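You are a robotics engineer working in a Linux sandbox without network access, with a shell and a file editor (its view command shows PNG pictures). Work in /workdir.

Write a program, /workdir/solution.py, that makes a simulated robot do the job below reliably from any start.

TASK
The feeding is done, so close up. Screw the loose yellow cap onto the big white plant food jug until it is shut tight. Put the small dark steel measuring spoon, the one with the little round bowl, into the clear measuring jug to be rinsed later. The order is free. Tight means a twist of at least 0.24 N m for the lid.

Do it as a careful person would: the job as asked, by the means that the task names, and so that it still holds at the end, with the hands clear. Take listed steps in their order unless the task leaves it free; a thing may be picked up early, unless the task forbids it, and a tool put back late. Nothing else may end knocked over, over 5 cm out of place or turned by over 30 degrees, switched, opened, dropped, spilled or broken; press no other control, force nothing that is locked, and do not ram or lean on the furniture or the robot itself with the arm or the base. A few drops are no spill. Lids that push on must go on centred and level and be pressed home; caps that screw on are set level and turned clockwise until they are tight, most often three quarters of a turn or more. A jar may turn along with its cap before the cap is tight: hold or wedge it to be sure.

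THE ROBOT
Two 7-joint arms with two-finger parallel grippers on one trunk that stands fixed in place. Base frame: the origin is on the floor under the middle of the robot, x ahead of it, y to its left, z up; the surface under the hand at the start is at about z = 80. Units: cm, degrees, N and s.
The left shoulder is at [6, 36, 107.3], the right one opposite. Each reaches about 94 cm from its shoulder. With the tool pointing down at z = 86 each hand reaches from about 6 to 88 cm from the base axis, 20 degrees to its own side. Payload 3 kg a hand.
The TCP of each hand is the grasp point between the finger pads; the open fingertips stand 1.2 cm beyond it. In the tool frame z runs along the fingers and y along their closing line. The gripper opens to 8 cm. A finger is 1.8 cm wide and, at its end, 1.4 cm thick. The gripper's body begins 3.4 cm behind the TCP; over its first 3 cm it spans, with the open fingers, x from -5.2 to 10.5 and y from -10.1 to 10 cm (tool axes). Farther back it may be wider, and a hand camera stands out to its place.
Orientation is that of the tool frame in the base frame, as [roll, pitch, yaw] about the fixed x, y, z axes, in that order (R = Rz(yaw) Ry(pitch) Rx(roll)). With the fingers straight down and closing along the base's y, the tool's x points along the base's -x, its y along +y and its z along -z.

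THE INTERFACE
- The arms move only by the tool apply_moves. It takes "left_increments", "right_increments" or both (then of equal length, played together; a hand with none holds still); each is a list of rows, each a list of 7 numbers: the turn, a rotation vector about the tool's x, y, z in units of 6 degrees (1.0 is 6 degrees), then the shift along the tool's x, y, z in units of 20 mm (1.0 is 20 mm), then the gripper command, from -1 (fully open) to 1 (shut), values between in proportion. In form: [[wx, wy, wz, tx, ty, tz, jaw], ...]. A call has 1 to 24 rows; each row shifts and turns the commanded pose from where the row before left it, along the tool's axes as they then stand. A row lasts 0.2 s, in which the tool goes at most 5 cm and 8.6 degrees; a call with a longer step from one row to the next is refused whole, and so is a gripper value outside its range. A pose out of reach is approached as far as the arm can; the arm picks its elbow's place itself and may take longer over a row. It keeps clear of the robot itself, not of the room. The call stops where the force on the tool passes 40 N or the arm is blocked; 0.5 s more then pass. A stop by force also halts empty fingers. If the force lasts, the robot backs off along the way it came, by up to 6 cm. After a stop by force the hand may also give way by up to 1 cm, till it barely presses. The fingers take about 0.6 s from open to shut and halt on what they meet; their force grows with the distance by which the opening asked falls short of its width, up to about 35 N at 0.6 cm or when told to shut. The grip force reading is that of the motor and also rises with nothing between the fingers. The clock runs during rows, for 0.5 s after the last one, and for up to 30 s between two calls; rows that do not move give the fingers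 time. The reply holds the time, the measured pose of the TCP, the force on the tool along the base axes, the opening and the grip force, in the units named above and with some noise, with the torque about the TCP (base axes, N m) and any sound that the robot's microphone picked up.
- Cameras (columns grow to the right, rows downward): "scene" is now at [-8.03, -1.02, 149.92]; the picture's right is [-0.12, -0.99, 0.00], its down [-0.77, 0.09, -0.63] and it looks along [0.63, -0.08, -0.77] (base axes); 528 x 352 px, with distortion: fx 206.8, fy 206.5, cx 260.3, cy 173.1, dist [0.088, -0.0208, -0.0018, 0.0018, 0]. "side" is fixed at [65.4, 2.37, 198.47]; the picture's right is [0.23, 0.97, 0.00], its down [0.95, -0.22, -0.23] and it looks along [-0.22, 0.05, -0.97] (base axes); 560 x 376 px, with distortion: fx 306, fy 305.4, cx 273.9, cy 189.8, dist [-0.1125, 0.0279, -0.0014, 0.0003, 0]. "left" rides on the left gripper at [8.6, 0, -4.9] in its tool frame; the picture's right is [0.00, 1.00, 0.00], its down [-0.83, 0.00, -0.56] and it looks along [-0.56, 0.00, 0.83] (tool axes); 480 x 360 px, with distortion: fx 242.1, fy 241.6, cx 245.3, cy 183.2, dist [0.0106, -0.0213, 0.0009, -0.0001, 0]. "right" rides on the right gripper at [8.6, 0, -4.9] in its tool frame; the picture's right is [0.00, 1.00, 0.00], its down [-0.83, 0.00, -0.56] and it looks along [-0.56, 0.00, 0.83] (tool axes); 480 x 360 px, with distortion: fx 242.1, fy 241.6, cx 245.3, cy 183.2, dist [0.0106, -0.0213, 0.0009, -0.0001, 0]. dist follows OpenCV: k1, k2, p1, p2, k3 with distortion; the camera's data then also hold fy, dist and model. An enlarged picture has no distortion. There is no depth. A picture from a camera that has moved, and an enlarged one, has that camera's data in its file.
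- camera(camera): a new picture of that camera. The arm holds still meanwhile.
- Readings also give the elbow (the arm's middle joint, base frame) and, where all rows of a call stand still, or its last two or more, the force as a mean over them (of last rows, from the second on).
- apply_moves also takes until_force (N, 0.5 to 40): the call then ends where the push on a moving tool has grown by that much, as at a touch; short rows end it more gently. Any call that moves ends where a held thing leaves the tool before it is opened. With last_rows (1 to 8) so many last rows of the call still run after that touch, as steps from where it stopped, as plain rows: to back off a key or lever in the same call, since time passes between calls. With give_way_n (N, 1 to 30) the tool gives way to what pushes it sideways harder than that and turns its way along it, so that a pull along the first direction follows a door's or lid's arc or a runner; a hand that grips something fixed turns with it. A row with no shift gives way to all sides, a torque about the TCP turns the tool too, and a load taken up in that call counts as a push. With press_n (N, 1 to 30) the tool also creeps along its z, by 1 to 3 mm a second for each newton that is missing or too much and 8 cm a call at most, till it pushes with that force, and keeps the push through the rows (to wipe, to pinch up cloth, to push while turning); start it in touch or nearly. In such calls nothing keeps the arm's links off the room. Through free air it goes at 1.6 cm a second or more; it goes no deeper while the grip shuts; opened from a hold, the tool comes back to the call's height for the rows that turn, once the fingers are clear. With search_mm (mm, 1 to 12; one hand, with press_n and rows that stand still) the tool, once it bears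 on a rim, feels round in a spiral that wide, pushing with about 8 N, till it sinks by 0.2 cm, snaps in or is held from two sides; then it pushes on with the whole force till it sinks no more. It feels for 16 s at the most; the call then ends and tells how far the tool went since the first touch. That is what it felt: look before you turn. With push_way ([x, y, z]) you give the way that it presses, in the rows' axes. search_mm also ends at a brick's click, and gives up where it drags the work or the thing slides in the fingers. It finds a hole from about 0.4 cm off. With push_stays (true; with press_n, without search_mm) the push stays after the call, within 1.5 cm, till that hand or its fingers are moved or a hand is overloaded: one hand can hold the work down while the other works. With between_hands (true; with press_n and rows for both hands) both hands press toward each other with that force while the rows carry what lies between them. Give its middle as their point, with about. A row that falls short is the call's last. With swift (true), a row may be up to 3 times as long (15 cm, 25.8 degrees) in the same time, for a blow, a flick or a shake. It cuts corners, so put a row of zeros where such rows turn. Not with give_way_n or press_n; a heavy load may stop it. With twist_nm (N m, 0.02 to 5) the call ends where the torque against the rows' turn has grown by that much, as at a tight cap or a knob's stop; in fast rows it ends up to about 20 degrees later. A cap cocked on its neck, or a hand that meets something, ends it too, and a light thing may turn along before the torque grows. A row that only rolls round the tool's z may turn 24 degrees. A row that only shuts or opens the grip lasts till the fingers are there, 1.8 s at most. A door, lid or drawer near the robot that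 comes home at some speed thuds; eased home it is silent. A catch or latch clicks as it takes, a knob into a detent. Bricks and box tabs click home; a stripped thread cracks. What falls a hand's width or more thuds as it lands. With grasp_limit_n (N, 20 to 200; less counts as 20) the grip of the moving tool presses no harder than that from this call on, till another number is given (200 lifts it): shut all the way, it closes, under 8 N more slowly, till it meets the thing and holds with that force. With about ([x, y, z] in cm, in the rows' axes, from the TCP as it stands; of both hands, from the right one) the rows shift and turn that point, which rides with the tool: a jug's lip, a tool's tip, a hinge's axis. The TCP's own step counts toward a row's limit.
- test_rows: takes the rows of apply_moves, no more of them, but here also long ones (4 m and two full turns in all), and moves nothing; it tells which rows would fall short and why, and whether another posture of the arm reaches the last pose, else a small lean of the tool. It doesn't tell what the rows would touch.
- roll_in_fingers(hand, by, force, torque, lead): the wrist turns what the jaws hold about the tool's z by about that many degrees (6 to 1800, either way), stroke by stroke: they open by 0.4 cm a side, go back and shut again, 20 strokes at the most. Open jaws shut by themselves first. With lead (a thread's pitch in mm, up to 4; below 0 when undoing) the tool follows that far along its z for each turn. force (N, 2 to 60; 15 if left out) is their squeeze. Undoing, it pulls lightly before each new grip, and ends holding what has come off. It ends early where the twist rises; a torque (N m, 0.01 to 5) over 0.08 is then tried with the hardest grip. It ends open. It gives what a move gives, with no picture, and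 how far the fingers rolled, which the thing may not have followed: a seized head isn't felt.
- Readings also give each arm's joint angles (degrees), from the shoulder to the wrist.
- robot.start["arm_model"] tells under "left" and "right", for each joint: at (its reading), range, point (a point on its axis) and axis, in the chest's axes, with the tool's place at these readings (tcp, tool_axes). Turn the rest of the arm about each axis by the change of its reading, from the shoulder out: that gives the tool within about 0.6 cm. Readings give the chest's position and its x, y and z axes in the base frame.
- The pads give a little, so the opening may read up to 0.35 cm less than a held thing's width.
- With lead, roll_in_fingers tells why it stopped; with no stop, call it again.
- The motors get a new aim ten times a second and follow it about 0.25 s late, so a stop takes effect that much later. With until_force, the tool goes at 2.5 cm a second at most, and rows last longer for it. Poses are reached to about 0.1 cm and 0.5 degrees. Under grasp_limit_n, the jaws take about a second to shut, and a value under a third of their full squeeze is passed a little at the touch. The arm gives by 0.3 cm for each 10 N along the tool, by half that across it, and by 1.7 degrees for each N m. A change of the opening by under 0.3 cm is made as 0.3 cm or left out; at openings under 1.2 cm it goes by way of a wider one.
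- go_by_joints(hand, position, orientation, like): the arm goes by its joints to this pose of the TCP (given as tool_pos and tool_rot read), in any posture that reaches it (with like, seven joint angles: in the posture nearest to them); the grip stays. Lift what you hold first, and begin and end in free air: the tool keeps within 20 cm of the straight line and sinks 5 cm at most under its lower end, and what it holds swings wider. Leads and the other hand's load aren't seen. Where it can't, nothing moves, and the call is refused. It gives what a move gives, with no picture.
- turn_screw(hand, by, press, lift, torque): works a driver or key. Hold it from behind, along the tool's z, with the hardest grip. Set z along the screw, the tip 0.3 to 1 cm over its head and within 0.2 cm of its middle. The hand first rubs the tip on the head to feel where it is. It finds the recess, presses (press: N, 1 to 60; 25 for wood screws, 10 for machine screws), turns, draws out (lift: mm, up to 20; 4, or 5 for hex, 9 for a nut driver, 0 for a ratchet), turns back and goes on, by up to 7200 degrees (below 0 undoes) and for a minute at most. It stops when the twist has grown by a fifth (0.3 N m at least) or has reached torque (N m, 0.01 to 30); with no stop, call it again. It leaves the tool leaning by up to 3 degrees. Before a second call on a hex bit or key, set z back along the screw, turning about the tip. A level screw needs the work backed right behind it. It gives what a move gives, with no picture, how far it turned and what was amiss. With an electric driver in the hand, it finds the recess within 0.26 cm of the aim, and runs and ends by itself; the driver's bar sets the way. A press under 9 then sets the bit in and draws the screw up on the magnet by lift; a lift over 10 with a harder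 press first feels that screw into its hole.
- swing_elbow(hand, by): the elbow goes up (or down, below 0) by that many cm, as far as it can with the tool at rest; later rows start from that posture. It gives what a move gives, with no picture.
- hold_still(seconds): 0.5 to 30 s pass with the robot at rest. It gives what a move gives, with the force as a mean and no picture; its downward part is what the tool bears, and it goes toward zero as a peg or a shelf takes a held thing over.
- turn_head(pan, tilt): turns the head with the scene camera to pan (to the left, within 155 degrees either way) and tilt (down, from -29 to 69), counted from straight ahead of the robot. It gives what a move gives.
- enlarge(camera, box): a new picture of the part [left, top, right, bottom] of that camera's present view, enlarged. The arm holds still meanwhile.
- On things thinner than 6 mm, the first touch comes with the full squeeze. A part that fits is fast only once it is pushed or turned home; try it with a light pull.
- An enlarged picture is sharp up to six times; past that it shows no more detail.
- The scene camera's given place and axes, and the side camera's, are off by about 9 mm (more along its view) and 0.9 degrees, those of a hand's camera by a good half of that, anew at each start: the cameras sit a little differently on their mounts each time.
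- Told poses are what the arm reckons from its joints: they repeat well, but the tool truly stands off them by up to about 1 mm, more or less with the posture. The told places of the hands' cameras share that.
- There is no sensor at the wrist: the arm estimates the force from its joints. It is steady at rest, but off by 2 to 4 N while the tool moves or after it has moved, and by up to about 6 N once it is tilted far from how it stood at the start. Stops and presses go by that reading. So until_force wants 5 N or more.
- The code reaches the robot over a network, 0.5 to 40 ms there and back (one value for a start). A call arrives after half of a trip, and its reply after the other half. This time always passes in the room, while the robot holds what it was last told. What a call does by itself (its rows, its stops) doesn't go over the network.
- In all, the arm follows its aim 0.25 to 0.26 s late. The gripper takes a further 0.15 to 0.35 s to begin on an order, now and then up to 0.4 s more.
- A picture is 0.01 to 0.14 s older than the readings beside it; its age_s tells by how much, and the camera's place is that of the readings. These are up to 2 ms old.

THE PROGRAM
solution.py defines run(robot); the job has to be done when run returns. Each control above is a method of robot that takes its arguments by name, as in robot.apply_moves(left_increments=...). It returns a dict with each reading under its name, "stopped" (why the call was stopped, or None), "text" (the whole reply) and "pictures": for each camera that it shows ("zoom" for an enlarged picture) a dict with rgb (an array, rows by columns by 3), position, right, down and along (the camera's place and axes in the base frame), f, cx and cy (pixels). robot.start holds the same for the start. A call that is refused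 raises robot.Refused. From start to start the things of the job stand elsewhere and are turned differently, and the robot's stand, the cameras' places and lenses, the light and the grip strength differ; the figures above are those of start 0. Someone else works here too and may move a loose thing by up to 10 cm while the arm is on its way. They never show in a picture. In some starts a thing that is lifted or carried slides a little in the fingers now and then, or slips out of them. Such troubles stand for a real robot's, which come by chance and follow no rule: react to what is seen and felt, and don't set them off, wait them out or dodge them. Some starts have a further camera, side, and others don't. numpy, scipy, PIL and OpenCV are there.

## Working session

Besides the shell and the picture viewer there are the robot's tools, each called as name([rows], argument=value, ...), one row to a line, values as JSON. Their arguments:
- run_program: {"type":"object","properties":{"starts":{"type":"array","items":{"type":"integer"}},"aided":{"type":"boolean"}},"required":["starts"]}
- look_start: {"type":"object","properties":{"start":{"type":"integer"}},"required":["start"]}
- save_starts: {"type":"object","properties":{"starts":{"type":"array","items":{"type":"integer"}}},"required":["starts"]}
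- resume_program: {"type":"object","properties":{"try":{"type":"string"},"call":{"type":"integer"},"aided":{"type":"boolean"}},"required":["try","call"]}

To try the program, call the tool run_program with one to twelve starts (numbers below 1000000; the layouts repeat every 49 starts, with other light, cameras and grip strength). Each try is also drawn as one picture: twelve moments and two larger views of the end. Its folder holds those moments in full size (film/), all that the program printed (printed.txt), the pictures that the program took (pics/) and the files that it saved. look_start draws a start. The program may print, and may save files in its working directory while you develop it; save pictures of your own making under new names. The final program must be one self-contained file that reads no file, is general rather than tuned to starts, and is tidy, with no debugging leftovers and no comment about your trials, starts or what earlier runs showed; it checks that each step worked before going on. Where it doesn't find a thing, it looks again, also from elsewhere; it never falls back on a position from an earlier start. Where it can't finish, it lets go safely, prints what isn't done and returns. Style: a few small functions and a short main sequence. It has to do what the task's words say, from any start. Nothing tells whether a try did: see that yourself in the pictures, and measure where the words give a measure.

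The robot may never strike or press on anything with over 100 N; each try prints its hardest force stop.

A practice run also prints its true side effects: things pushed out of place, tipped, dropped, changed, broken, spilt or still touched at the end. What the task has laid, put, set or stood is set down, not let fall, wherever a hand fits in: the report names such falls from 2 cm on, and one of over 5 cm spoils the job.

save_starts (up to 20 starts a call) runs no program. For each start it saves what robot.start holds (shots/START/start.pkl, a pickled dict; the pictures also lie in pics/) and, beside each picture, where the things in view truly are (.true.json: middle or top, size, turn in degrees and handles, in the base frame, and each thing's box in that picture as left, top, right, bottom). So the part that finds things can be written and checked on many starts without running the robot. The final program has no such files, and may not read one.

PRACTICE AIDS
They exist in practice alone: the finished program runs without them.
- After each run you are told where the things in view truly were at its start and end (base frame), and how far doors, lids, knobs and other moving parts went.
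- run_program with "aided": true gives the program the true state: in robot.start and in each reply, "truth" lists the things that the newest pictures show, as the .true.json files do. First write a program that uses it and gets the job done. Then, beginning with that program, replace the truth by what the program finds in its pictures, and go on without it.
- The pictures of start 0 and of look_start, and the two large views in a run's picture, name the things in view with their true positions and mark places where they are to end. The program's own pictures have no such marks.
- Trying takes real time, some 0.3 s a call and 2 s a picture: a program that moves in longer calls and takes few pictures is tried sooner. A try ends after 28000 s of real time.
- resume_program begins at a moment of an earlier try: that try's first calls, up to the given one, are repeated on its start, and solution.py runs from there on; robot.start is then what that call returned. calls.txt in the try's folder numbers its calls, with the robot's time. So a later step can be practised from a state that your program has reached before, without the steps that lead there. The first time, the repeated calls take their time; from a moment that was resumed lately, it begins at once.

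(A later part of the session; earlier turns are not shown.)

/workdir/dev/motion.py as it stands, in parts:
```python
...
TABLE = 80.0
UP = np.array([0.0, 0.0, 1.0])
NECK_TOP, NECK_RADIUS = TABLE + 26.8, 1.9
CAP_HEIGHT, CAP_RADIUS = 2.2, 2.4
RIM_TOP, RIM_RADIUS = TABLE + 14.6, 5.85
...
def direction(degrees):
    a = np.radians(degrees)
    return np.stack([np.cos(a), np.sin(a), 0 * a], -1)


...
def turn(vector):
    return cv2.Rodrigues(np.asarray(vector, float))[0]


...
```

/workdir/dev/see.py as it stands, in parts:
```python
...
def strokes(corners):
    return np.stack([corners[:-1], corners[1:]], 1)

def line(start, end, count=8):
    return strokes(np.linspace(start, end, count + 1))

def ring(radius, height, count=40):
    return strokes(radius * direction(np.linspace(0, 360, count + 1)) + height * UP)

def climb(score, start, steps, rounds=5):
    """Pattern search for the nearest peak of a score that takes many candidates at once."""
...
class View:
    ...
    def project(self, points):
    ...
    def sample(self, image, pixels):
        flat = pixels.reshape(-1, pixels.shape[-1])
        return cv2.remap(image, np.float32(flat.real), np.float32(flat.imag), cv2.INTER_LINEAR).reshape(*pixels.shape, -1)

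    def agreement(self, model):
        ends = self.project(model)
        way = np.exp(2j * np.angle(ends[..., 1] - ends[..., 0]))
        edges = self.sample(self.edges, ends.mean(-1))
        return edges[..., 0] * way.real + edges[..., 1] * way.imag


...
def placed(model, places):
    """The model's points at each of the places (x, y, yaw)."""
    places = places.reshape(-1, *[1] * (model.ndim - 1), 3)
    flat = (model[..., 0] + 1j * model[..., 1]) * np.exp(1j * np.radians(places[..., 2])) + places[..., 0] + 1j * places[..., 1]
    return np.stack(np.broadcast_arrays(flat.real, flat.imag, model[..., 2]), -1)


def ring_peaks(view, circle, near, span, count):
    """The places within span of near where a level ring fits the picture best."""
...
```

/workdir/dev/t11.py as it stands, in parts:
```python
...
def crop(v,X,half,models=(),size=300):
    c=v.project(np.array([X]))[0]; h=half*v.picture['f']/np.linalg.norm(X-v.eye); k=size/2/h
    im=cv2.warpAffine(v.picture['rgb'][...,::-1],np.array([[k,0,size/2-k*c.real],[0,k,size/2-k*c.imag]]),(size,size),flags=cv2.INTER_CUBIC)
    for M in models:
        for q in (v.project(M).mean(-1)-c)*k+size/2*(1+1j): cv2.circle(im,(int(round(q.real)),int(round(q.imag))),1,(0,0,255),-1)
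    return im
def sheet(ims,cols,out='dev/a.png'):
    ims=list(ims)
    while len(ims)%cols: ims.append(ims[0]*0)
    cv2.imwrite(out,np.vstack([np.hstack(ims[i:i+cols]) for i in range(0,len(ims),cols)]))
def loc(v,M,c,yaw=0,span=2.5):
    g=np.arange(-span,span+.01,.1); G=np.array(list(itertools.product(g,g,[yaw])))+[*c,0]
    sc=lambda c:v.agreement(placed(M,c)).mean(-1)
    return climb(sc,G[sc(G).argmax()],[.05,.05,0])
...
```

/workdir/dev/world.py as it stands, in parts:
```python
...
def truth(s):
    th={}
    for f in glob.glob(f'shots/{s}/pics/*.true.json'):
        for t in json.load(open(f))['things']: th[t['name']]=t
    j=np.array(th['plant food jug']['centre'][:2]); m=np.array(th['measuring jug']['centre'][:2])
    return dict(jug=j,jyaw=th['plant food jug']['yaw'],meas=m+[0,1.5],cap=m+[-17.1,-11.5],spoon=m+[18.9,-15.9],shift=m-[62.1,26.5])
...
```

```bash
cd /workdir && cat > dev/t14.py <<'E'
import sys,pickle,time; sys.path.insert(0,'dev')
from see import *
from t11 import *
from world import truth
from scipy.optimize import minimize
D=pickle.load(open('/tmp/D.pkl','rb'))
NECK=np.vstack([ring(2,106.8,24),ring(2.09,105.7,24)])
V=[(s,i,T,v) for s,i,T,v in D if i in(2,3)]+[(s,0,truth(s),View(pickle.load(open(f'shots/{s}/start.pkl','rb'))['pictures']['scene'])) for s in range(49)]
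S=[]
for s,i,T,v in V:
    b,f=loc(v,NECK,T['jug'],0,3.5)
    if f>.22: S.append((s,i,T,v,b))
print(len(V),len(S))
def outline(a,b,r,z,n=48):
    t=np.radians(np.linspace(0,360,n+1)); c,s=np.cos(t),np.sin(t)
    return np.c_[a*np.sign(c)*np.abs(c)**r,b*np.sign(s)*np.abs(s)**r,z+0*t]
def even(P,n):
    d=np.r_[0,np.cumsum(np.linalg.norm(np.diff(P,axis=0),axis=1))]; u=np.linspace(0,d[-1],n+1)
    return np.stack([np.interp(u,d,P[:,k]) for k in range(3)],1)
def body(q,toward):
    O=even(outline(q[0],q[1],q[2],q[3],400),48); B=strokes(O); n=np.cross(B[:,1]-B[:,0],UP); face=((toward-B[:,0])*n).sum(1)>0
    ends=O[:-1][face!=np.roll(face,1)]*[q[4],q[4],0]
    return np.vstack([B[face]]+[line(e+83*UP,e+93*UP,8) for e in ends])
def fit(v,b,q,yaws):
    out=[]
    for y in yaws:
        M=body(q,(v.eye-b)@turn(UP*np.radians(y)))
        g=np.arange(-1.2,1.21,.3); G=np.array(list(itertools.product(g,g,[y])))+b
        sc=lambda c:v.agreement(placed(M,c)).mean(-1)
        s=sc(G); out.append((s.max(),G[s.argmax()],M))
    _,g,M=max(out,key=lambda x:x[0])
    return (*climb(lambda c:v.agreement(placed(M,c)).mean(-1),g,[.15,.15,2],3),M)
q=np.array([8.4,5.8,.4,80.5,1.01])
o=minimize(lambda q:-np.mean([fit(v,b,q,[T['jyaw']])[1] for s,i,T,v,b in S]),q,method='Nelder-Mead',options=dict(maxfev=100,initial_simplex=q+np.vstack([0*q,np.diag([.2,.2,.08,.5,.02])])))
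q=o.x; print(q.round(2),o.fun); ims=[]
for s,i,T,v,b in S:
    c,f,M=fit(v,b,q,range(0,180,6)); e=(c[2]-T['jyaw']+90)%180-90
    print(f'{s}/{i}:{e:.0f}({f:.2f})',end=' ')
    if abs(e)>8: ims.append(crop(v,np.r_[c[:2],93],20,[placed(M,c)[0]]))
sheet(ims,6)
E
python3 dev/t14.py
```

```text
73 72Traceback (most recent call last):
  File "/workdir/dev/t14.py", line 34, in <module>
    o=minimize(lambda q:-np.mean([fit(v,b,q,[T['jyaw']])[1] for s,i,T,v,b in S]),q,method='Nelder-Mead',options=dict(maxfev=100,initial_simplex=q+np.vstack([0*q,np.diag([.2,.2,.08,.5,.02])])))
    res = _minimize_neldermead(fun, x0, args, callback, bounds=bounds,
                               **options)
    fsim[k] = func(sim[k])
              ~~~~^^^^^^^^
    fx = function(np.copy(x), *(wrapper_args + args))
  File "/workdir/dev/t14.py", line 34, in <lambda>
    o=minimize(lambda q:-np.mean([fit(v,b,q,[T['jyaw']])[1] for s,i,T,v,b in S]),q,method='Nelder-Mead',options=dict(maxfev=100,initial_simplex=q+np.vstack([0*q,np.diag([.2,.2,.08,.5,.02])])))
                                  ~~~^^^^^^^^^^^^^^^^^^^
  File "/workdir/dev/t14.py", line 30, in fit
    s=sc(G); out.append((s.max(),G[s.argmax()],M))
  File "/workdir/dev/t14.py", line 29, in <lambda>
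    sc=lambda c:v.agreement(placed(M,c)).mean(-1)
                ~~~~~~~~~~~^^^^^^^^^^^^^
  File "/workdir/dev/see.py", line 51, in agreement
    edges = self.sample(self.edges, ends.mean(-1))
  File "/workdir/dev/see.py", line 45, in sample
    flat = pixels.reshape(-1, pixels.shape[-1])
ValueError: cannot reshape array of size 0 into shape (0)
```

```bash
cd /workdir && sed -i 's/if i in(2,3)\]/if i==2]/' dev/t14.py && python3 dev/t14.py
```

```text
61 60
[ 8.26  5.8   0.38 81.29  1.  ] -0.48677063219021777
1/2:0(0.57) 4/2:0(0.53) 7/2:1(0.52) 8/2:0(0.58) 12/2:0(0.63) 18/2:2(0.56) 36/2:0(0.55) 42/2:-0(0.50) 43/2:3(0.50) 46/2:0(0.49) 48/2:0(0.57) 0/0:6(0.42) 1/0:-2(0.43) 2/0:-0(0.38) 3/0:-7(0.50) 4/0:-0(0.53) 5/0:7(0.42) 6/0:-4(0.47) 7/0:1(0.53) 8/0:-1(0.54) 9/0:-1(0.46) 10/0:-1(0.56) 11/0:4(0.49) 12/0:4(0.40) 13/0:8(0.44) 14/0:-1(0.46) 15/0:0(0.50) 16/0:2(0.48) 17/0:4(0.48) 18/0:1(0.49) 19/0:0(0.50) 20/0:2(0.52) 21/0:16(0.50) 22/0:-1(0.49) 23/0:-2(0.50) 24/0:0(0.55) 25/0:4(0.50) 26/0:4(0.56) 27/0:4(0.45) 28/0:0(0.50) 29/0:2(0.37) 30/0:4(0.42) 31/0:-13(0.42) 32/0:-2(0.46) 33/0:1(0.44) 34/0:1(0.41) 35/0:-2(0.51) 36/0:-2(0.43) 37/0:0(0.52) 38/0:0(0.49) 39/0:0(0.52) 40/0:0(0.47) 41/0:2(0.44) 42/0:-0(0.47) 43/0:-0(0.52) 44/0:-2(0.49) 45/0:1(0.49) 46/0:2(0.50) 47/0:-2(0.40) 48/0:-2(0.50) 
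```

```bash
cd /workdir && cat >> dev/see.py <<'E'


HANDLE = line((-1.7, 1.35, TABLE + 1.75), (-9.4, 0.85, TABLE + 0.3), 14)
RINGS = {'cap': ring(2.3, TABLE + CAP_HEIGHT, 24),
         'neck': np.vstack([ring(2.0, NECK_TOP, 20), ring(2.09, NECK_TOP - 1.1, 12)]),
         'beaker': np.vstack([ring(5.88, RIM_TOP, 24), ring(4.92, TABLE + 0.1, 16)]),
         'spoon': ring(1.96, TABLE + 1.9, 24)}
RINGS['jug'] = RINGS['neck']
SPOON = np.vstack([RINGS['spoon'], HANDLE, HANDLE * [1, -1, 1]])


def jug_outline(eye):
    """The near edge of the jug's foot and its two sides, as seen from eye (in the jug's own axes)."""
    way = direction(np.linspace(0, 360, 49))
    foot = strokes(way / (np.abs(way / [8.26, 5.8, 1]) ** 5.3).sum(1, keepdims=True) ** (1 / 5.3) + (TABLE + 1.3) * UP)
    near = np.cross(eye - foot[:, 0], foot[:, 1] - foot[:, 0])[:, 2] > 0
    return np.vstack([foot[near]] + [line(end + 2 * UP, end + 12 * UP) for end in foot[near != np.roll(near, 1), 0]])


def fit(view, model, place, steps=(0.1, 0.1, 0)):
    return climb(lambda places: view.agreement(placed(model, places)).mean(-1), place, steps)


def colours(view, radius, height, place):
    return view.sample(view.rgb, view.project(placed(ring(radius, height, 24)[:, 0], place)))[0]


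def yellowness(rgb):
    return (rgb[..., :2].min(-1) - rgb[..., 2]) / (rgb.max(-1) + 20)


def judge(view, name, place):
    """Refines a candidate and scores it; the score is 0 where the colours are wrong."""
    place, score = fit(view, RINGS[name], place)
    if name == 'cap':
        wall = yellowness(colours(view, 2.2, TABLE + 1.8, place))
        return place, score, np.percentile(wall, 50) - np.median(yellowness(colours(view, 4.5, TABLE + 1, place)))
    elif name == 'spoon':
        turned = place + np.outer(np.arange(0, 360, 3), UP)
        place, score = fit(view, SPOON, turned[view.agreement(placed(SPOON, turned)).mean(-1).argmax()], (0.1, 0.1, 1))
        return place, score, np.median(colours(view, 1.5, TABLE + 1.9, place)) / (1+np.percentile(colours(view, 3.3, TABLE + 1, place), 75))
    elif name == 'jug':
        shifts, tries = np.array(list(itertools.product(*[np.arange(-1.2, 1.3, 0.4)] * 2, [0]))), []
        for yaw in range(0, 180, 6):
            body = jug_outline((view.eye - place) @ turn(np.radians(yaw) * UP))
            tries.append((view.agreement(placed(body, place + shifts + yaw * UP)).mean(-1).max() if len(body) else 0, yaw))
        return place + max(tries)[1] * UP, (score + max(tries)[0]) / 2, np.median(colours(view, 4, TABLE + 23, place))/np.percentile(view.rgb[::8,::8],90)
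    return place, score, np.median(colours(view, 3.5, TABLE + 1, place))/np.percentile(view.rgb[::8,::8],90)
E
cat > dev/t15.py <<'E'
import sys,pickle,time; sys.path.insert(0,'dev')
from see import *
from t11 import *
from world import truth
D=pickle.load(open('/tmp/D.pkl','rb'))
R={k:[] for k in('cap','spoon','jug','beaker')}; tt={k:0 for k in R}
for s,i,T,v in D:
    if i==1: continue
    T=dict(T,beaker=T['meas'])
    for k in R:
        if k=='jug' and i!=2: continue
        t=time.time()
        for P in ring_peaks(v,RINGS[k],np.array([55,0]),45,12):
            p,sc,g=judge(v,k,P); R[k].append((s,i,np.linalg.norm(p[:2]-T[k]),sc,g,p[2]))
        tt[k]+=time.time()-t
print(tt)
for k,r in R.items():
    r=np.array(r); print(k)
    tr=[max((x for x in r if x[0]==s and x[1]==i and x[2]<3.5),key=lambda x:x[3],default=None) for s,i in sorted(set(map(tuple,r[:,:2])))]
    tr=np.array([x for x in tr if x is not None]); tr=tr[np.argsort(tr[:,3])]
    print(' true',len(tr),' '.join(f'{int(x[0])}/{int(x[1])}:{x[3]:.2f},{x[4]:.2f}' for x in tr[:14]), 'gate',np.percentile(tr[:,4],[0,5,50,95,100]).round(2),'med',np.median(tr[:,3]))
    f=r[r[:,2]>5]; f=f[np.argsort(-f[:,3])]
    print(' false',' '.join(f'{int(x[0])}/{int(x[1])}:{x[3]:.2f},{x[4]:.2f}' for x in f[:14]))
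    if k=='cap': print(' false yellow',' '.join(f'{int(x[0])}/{int(x[1])}:{x[3]:.2f},{x[4]:.2f}' for x in f[f[:,4]>.15][:10]))
E
python3 dev/t15.py
```

```text
{'cap': 12.302075386047363, 'spoon': 15.96420955657959, 'jug': 7.36184287071228, 'beaker': 24.893893003463745}
cap
 true 57 4/3:0.29,-0.01 36/2:0.40,0.37 4/8:0.41,0.12 9/4:0.43,0.08 18/8:0.43,0.18 36/8:0.45,0.31 8/8:0.46,0.16 7/6:0.47,0.26 12/8:0.48,0.30 18/3:0.49,0.31 12/4:0.49,0.12 42/4:0.49,0.11 43/6:0.51,0.30 18/6:0.52,0.30 gate [-0.01  0.11  0.32  0.46  0.53] med 0.5675564729200417
 false 4/3:0.41,0.01 36/6:0.40,-0.01 18/2:0.39,0.04 46/3:0.39,0.01 43/4:0.39,-0.01 46/6:0.39,0.01 42/4:0.38,-0.01 7/4:0.38,-0.01 42/4:0.38,-0.00 18/8:0.38,-0.00 4/3:0.38,-0.01 18/4:0.37,0.03 42/4:0.37,-0.00 4/8:0.37,-0.00
 false yellow 18/6:0.33,0.28 4/6:0.29,0.23 8/6:0.28,0.25 48/6:0.28,0.17 8/6:0.25,0.19
spoon
 true 42 8/8:0.28,0.69 9/4:0.30,0.28 9/3:0.33,0.25 4/8:0.37,0.34 1/6:0.38,0.23 9/6:0.39,0.30 18/8:0.39,0.32 1/4:0.41,0.21 42/4:0.43,0.29 42/2:0.45,0.19 43/2:0.45,0.29 7/2:0.45,0.15 46/8:0.46,0.44 1/2:0.47,0.22 gate [0.15 0.19 0.27 0.39 0.69] med 0.5014583746896106
 false 43/3:0.48,1.11 7/3:0.48,1.18 42/3:0.47,1.01 36/3:0.47,1.17 42/2:0.46,1.87 12/3:0.45,1.15 46/2:0.45,0.19 4/4:0.43,0.17 12/3:0.43,1.05 12/8:0.41,1.00 18/6:0.41,0.80 42/3:0.40,2.20 42/8:0.40,1.00 7/6:0.40,0.92
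jug
 true 11 4/2:0.37,1.03 48/2:0.40,1.07 43/2:0.42,1.06 7/2:0.43,1.08 12/2:0.44,0.62 46/2:0.44,1.07 18/2:0.45,0.83 1/2:0.47,0.81 42/2:0.48,1.04 36/2:0.50,1.05 8/2:0.51,0.94 gate [0.62 0.71 1.04 1.07 1.08] med 0.44445160031318665
 false 43/2:0.25,0.99 43/2:0.25,0.19 18/2:0.25,0.47 46/2:0.24,0.95 43/2:0.24,0.98 8/2:0.24,0.37 1/2:0.24,0.75 42/2:0.24,0.97 46/2:0.24,0.95 9/2:0.24,0.20 8/2:0.24,0.95 4/2:0.23,0.98 4/2:0.23,0.98 18/2:0.23,0.47
beaker
 true 51 8/3:0.18,0.82 48/3:0.23,0.76 8/4:0.23,0.89 48/4:0.26,0.74 12/8:0.27,0.84 9/2:0.29,0.81 36/2:0.30,0.79 7/2:0.31,0.78 1/8:0.32,0.87 42/2:0.32,0.77 36/8:0.33,0.82 12/2:0.33,0.76 4/8:0.34,0.82 46/2:0.34,0.73 gate [0.45 0.7  0.81 0.89 0.92] med 0.3580730207671127
 false 48/3:0.25,0.66 43/4:0.23,0.43 43/2:0.22,0.95 48/6:0.22,0.20 12/4:0.22,0.50 42/6:0.22,0.91 43/6:0.22,0.19 18/6:0.22,0.40 18/2:0.22,0.32 48/8:0.22,0.66 8/2:0.21,0.62 18/3:0.21,0.24 12/4:0.21,0.41 8/3:0.21,0.41
```

```bash
cd /workdir && cat > dev/t16.py <<'E'
import sys,pickle,time; sys.path.insert(0,'dev')
from see import *
from t11 import *
D={(s,i):(T,v) for s,i,T,v in pickle.load(open('/tmp/D.pkl','rb'))}
ims=[]
for k,s,i,true in [('spoon',46,2,0),('spoon',4,4,0),('spoon',43,3,0),('spoon',42,2,0),('spoon',8,8,1),('spoon',9,4,1),('spoon',9,3,1),('spoon',4,8,1),('spoon',1,6,1),('spoon',9,6,1),('spoon',42,2,1),('spoon',43,2,1),
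  ('cap',9,4,1),('cap',12,4,1),('cap',42,4,1),('cap',4,8,1),('cap',8,8,1),('cap',36,2,1)]:
    T,v=D[s,i]; r=[judge(v,k,P) for P in ring_peaks(v,RINGS[k],np.array([55,0]),45,12)]
    p,sc,g=max([x for x in r if (np.linalg.norm(x[0][:2]-T[k])<4)==true],key=lambda x:x[1])
    M=SPOON if k=='spoon' else RINGS[k]
    im=crop(v,np.r_[p[:2],81.5],12 if k=='spoon' else 6,[placed(M,p)[0]]); cv2.putText(im,f'{s}/{i} {sc:.2f} {g:.2f} {np.round(p[:2]-T[k])}',(2,14),0,.5,(255,0,0)); ims.append(im)
sheet(ims,6)
E
python3 dev/t16.py
```

```text
(no output)
```

View /workdir/dev/a.png

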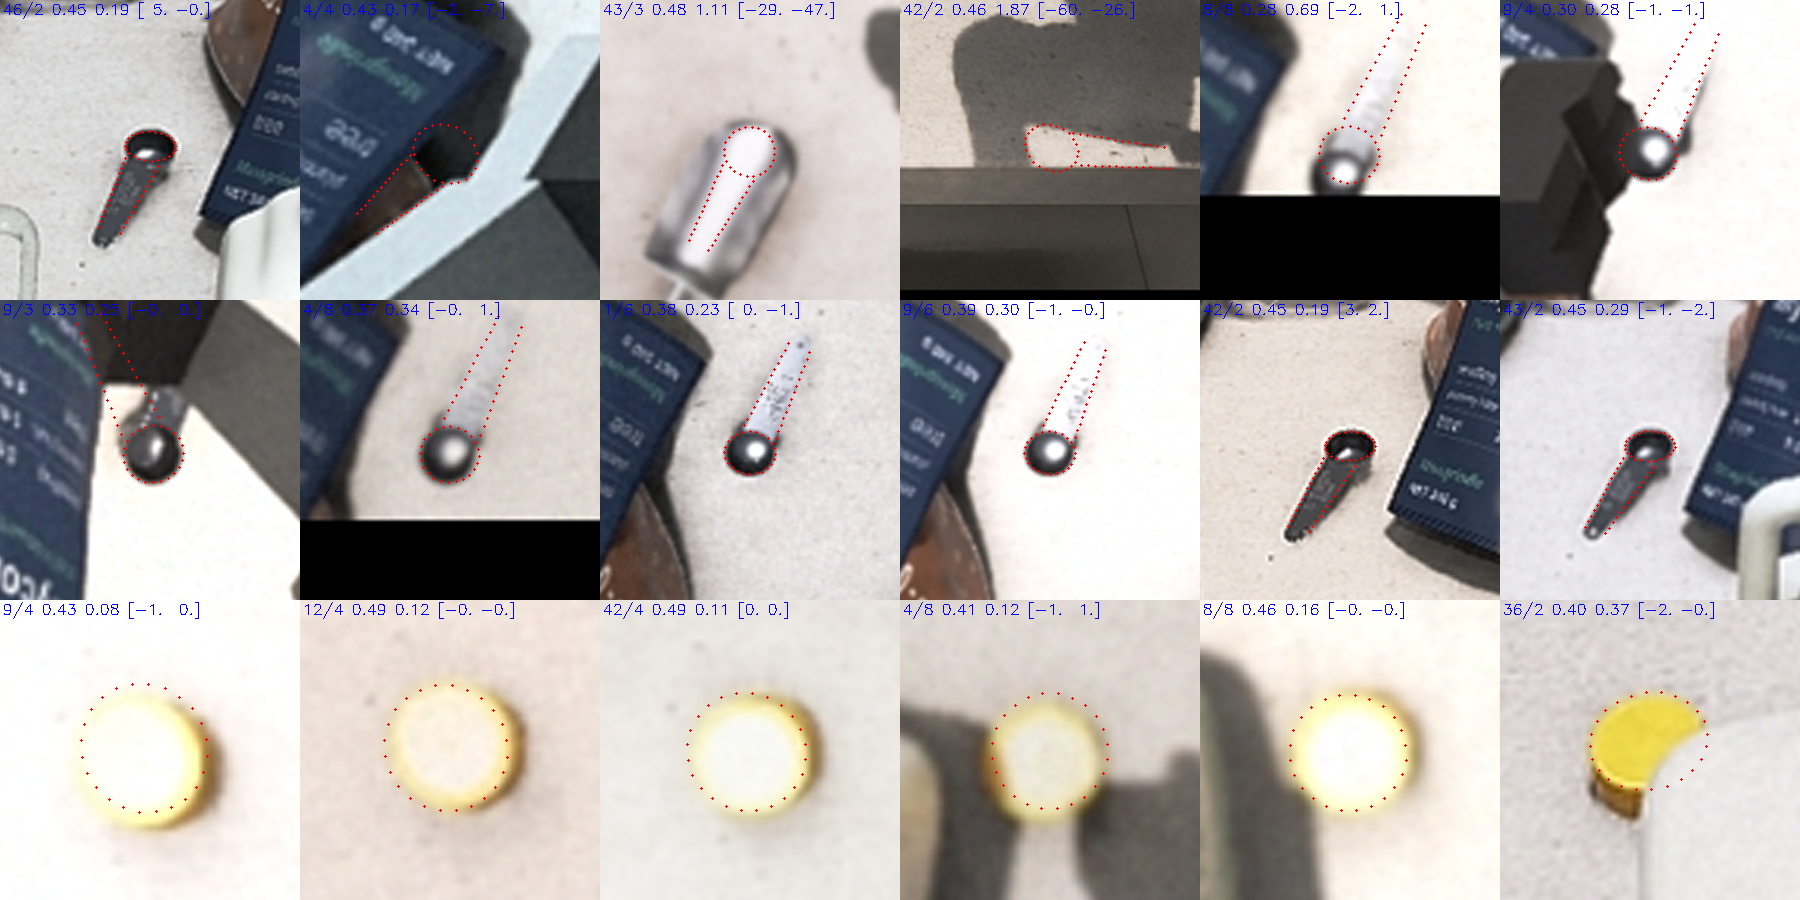

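```bash
cd /workdir && cat dev/t4.py; cat runs/010_start11/printed.txt | cut -c1-400 | tail -30; python3 - <<'E'
import pickle,json,glob
st=pickle.load(open('shots/0/start.pkl','rb')); print([k for k in st]); print(st['arm_model']['left']['range'])
L=pickle.load(open('runs/014_start8/log.pkl','rb')); print(L[3][3]); print(L[2][2]['rgb'].shape, L[5][2]['rgb'].shape)
E
```

```text
import sys,time,pickle,types; sys.path.insert(0,'dev')
from motion import *; import world
d=pickle.load(open('shots/0/start.pkl','rb')); rb=types.SimpleNamespace(start=d); A={h:Arm(rb,h) for h in('left','right')}
print(tool_axes(0).round(2), A['left'].inverse(np.array([45,10,82.]),tool_axes(0),30), A['left'].forward(A['left'].inverse(np.array([45,10,82.]),tool_axes(0),30))[2][3])
t0=time.time()
for s in range(49):
    t=world.truth(s); pl={'jug':(*t['jug'],t['jyaw']),'beaker':t['meas']}; out=[]
    for h,a in A.items():
        if all(a.inverse(np.r_[t['jug'],115.5],tool_axes(y)) is None for y in (0,-90)): out.append(None); continue
        res=[]
        for lean in (0,16):
            best=(-99,)
            for hd in range(0,360,20):
                for sw in (0,-25,25,-50,50):
                    q=a.inverse(np.r_[t['cap'],81.6],tool_axes(hd,lean),sw)
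                    if q is not None: best=max(best,(round(min(3.,clearance(a,q,pl)),1),-abs(sw),sw,hd))
            res.append((best[0],)+best[2:])
        out.append(res)
    if max(max(r[0][0] for r in out if r),-9)<2.9: print(s,out)
print(time.time()-t0)
0 None 106.48 -45.5 25.7 0.5 4.77  []
1 None 106.47 -48.5 26.1 0.54 4.77 [('plant food jug', 156.0, [36.4, -15.8, 93.4]), ('lid', 42.0, [36.4, -15.8, 106.0])] []
2 None 106.44 -51.4 23.8 0.6 4.77  []
3 None 106.34 -54.3 23.6 0.62 4.74 [('plant food jug', 156.0, [36.4, -15.8, 93.4]), ('lid', 40.0, [36.4, -15.8, 106.0])] []
4 None 106.29 -56.6 24.7 1.1 4.72  []
5 None 106.3 -60.3 24.9 0.66 4.72 [('plant food jug', 152.0, [36.5, -15.8, 93.4]), ('lid', 36.0, [36.5, -15.8, 106.0])] []
6 None 106.3 -63.3 24.2 0.59 4.72  []
7 None 106.31 -66.2 25.8 0.59 4.72 [('plant food jug', 147.0, [36.5, -15.9, 93.4]), ('lid', 30.0, [36.5, -15.9, 106.0])] []
8 None 106.31 -69.2 25.6 0.55 4.72  []
9 None 106.32 -72.0 25.4 0.56 4.72 [('plant food jug', 141.0, [36.4, -16.0, 93.4]), ('lid', 25.0, [36.4, -16.0, 106.0])] []
10 None 106.32 -74.9 23.3 0.71 4.7  []
11 None 106.31 -77.6 23.2 0.86 4.7 [('plant food jug', 136.0, [36.4, -16.0, 93.4]), ('lid', 19.0, [36.4, -16.0, 106.0])] []
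12 None 106.3 -81.1 25.2 0.69 4.7  []
13 None 106.3 -84.0 24.0 0.76 4.7 [('plant food jug', 129.0, [36.4, -15.9, 93.4]), ('lid', 13.0, [36.4, -15.9, 106.0])] []
['stopped', 'text', 'time', 'left_tool_pos', 'left_tool_rot', 'left_force', 'left_wrist_torque', 'left_width', 'left_grasp_force', 'left_joint angles', 'left_elbow', 'right_tool_pos', 'right_tool_rot', 'right_force', 'right_wrist_torque', 'right_width', 'right_grasp_force', 'right_joint angles', 'right_elbow', 'chest position', 'chest axes', 'head pan, tilt', 'pictures', 'arm_model']
[[-164.0, 164.0], [-99.0, 99.0], [-164.0, 164.0], [6.0, 174.0], [-164.0, 164.0], [-33.0, 179.0], [-209.0, 119.0]]
[{'name': 'plant food jug', 'centre': [50.1, -25.9, 93.4], 'size': [17.0, 11.8, 26.8], 'yaw': -174.0, 'tilt': 0, 'foot_top_z': [80.0, 106.8], 'handles': [[43.2, -26.6, 97.1]]}, {'name': 'measuring spoon', 'centre': [81.0, -19.4, 80.4], 'size': [12.2, 3.9, 1.9], 'yaw': -25.0, 'tilt': 10, 'foot_top_z': [78.4, 82.5]}, {'name': 'measuring jug', 'centre': [62.1, -3.5, 87.3], 'size': [17.3, 12.0, 14.5], 'yaw': -90.0, 'tilt': 1, 'foot_top_z': [80.0, 94.7], 'handles': [[62.1, -11.5, 88.0]]}, {'name': 'grow bag rim', 'centre': [42.9, 33.6, 99.3], 'corners': [[59.2, 37.6, 103.5], [41.0, 49.7, 94.9], [25.6, 35.7, 103.7], [44.9, 16.8, 103.4]], 'top_z': 104.6}]
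(354, 528, 3) (358, 480, 3)
```

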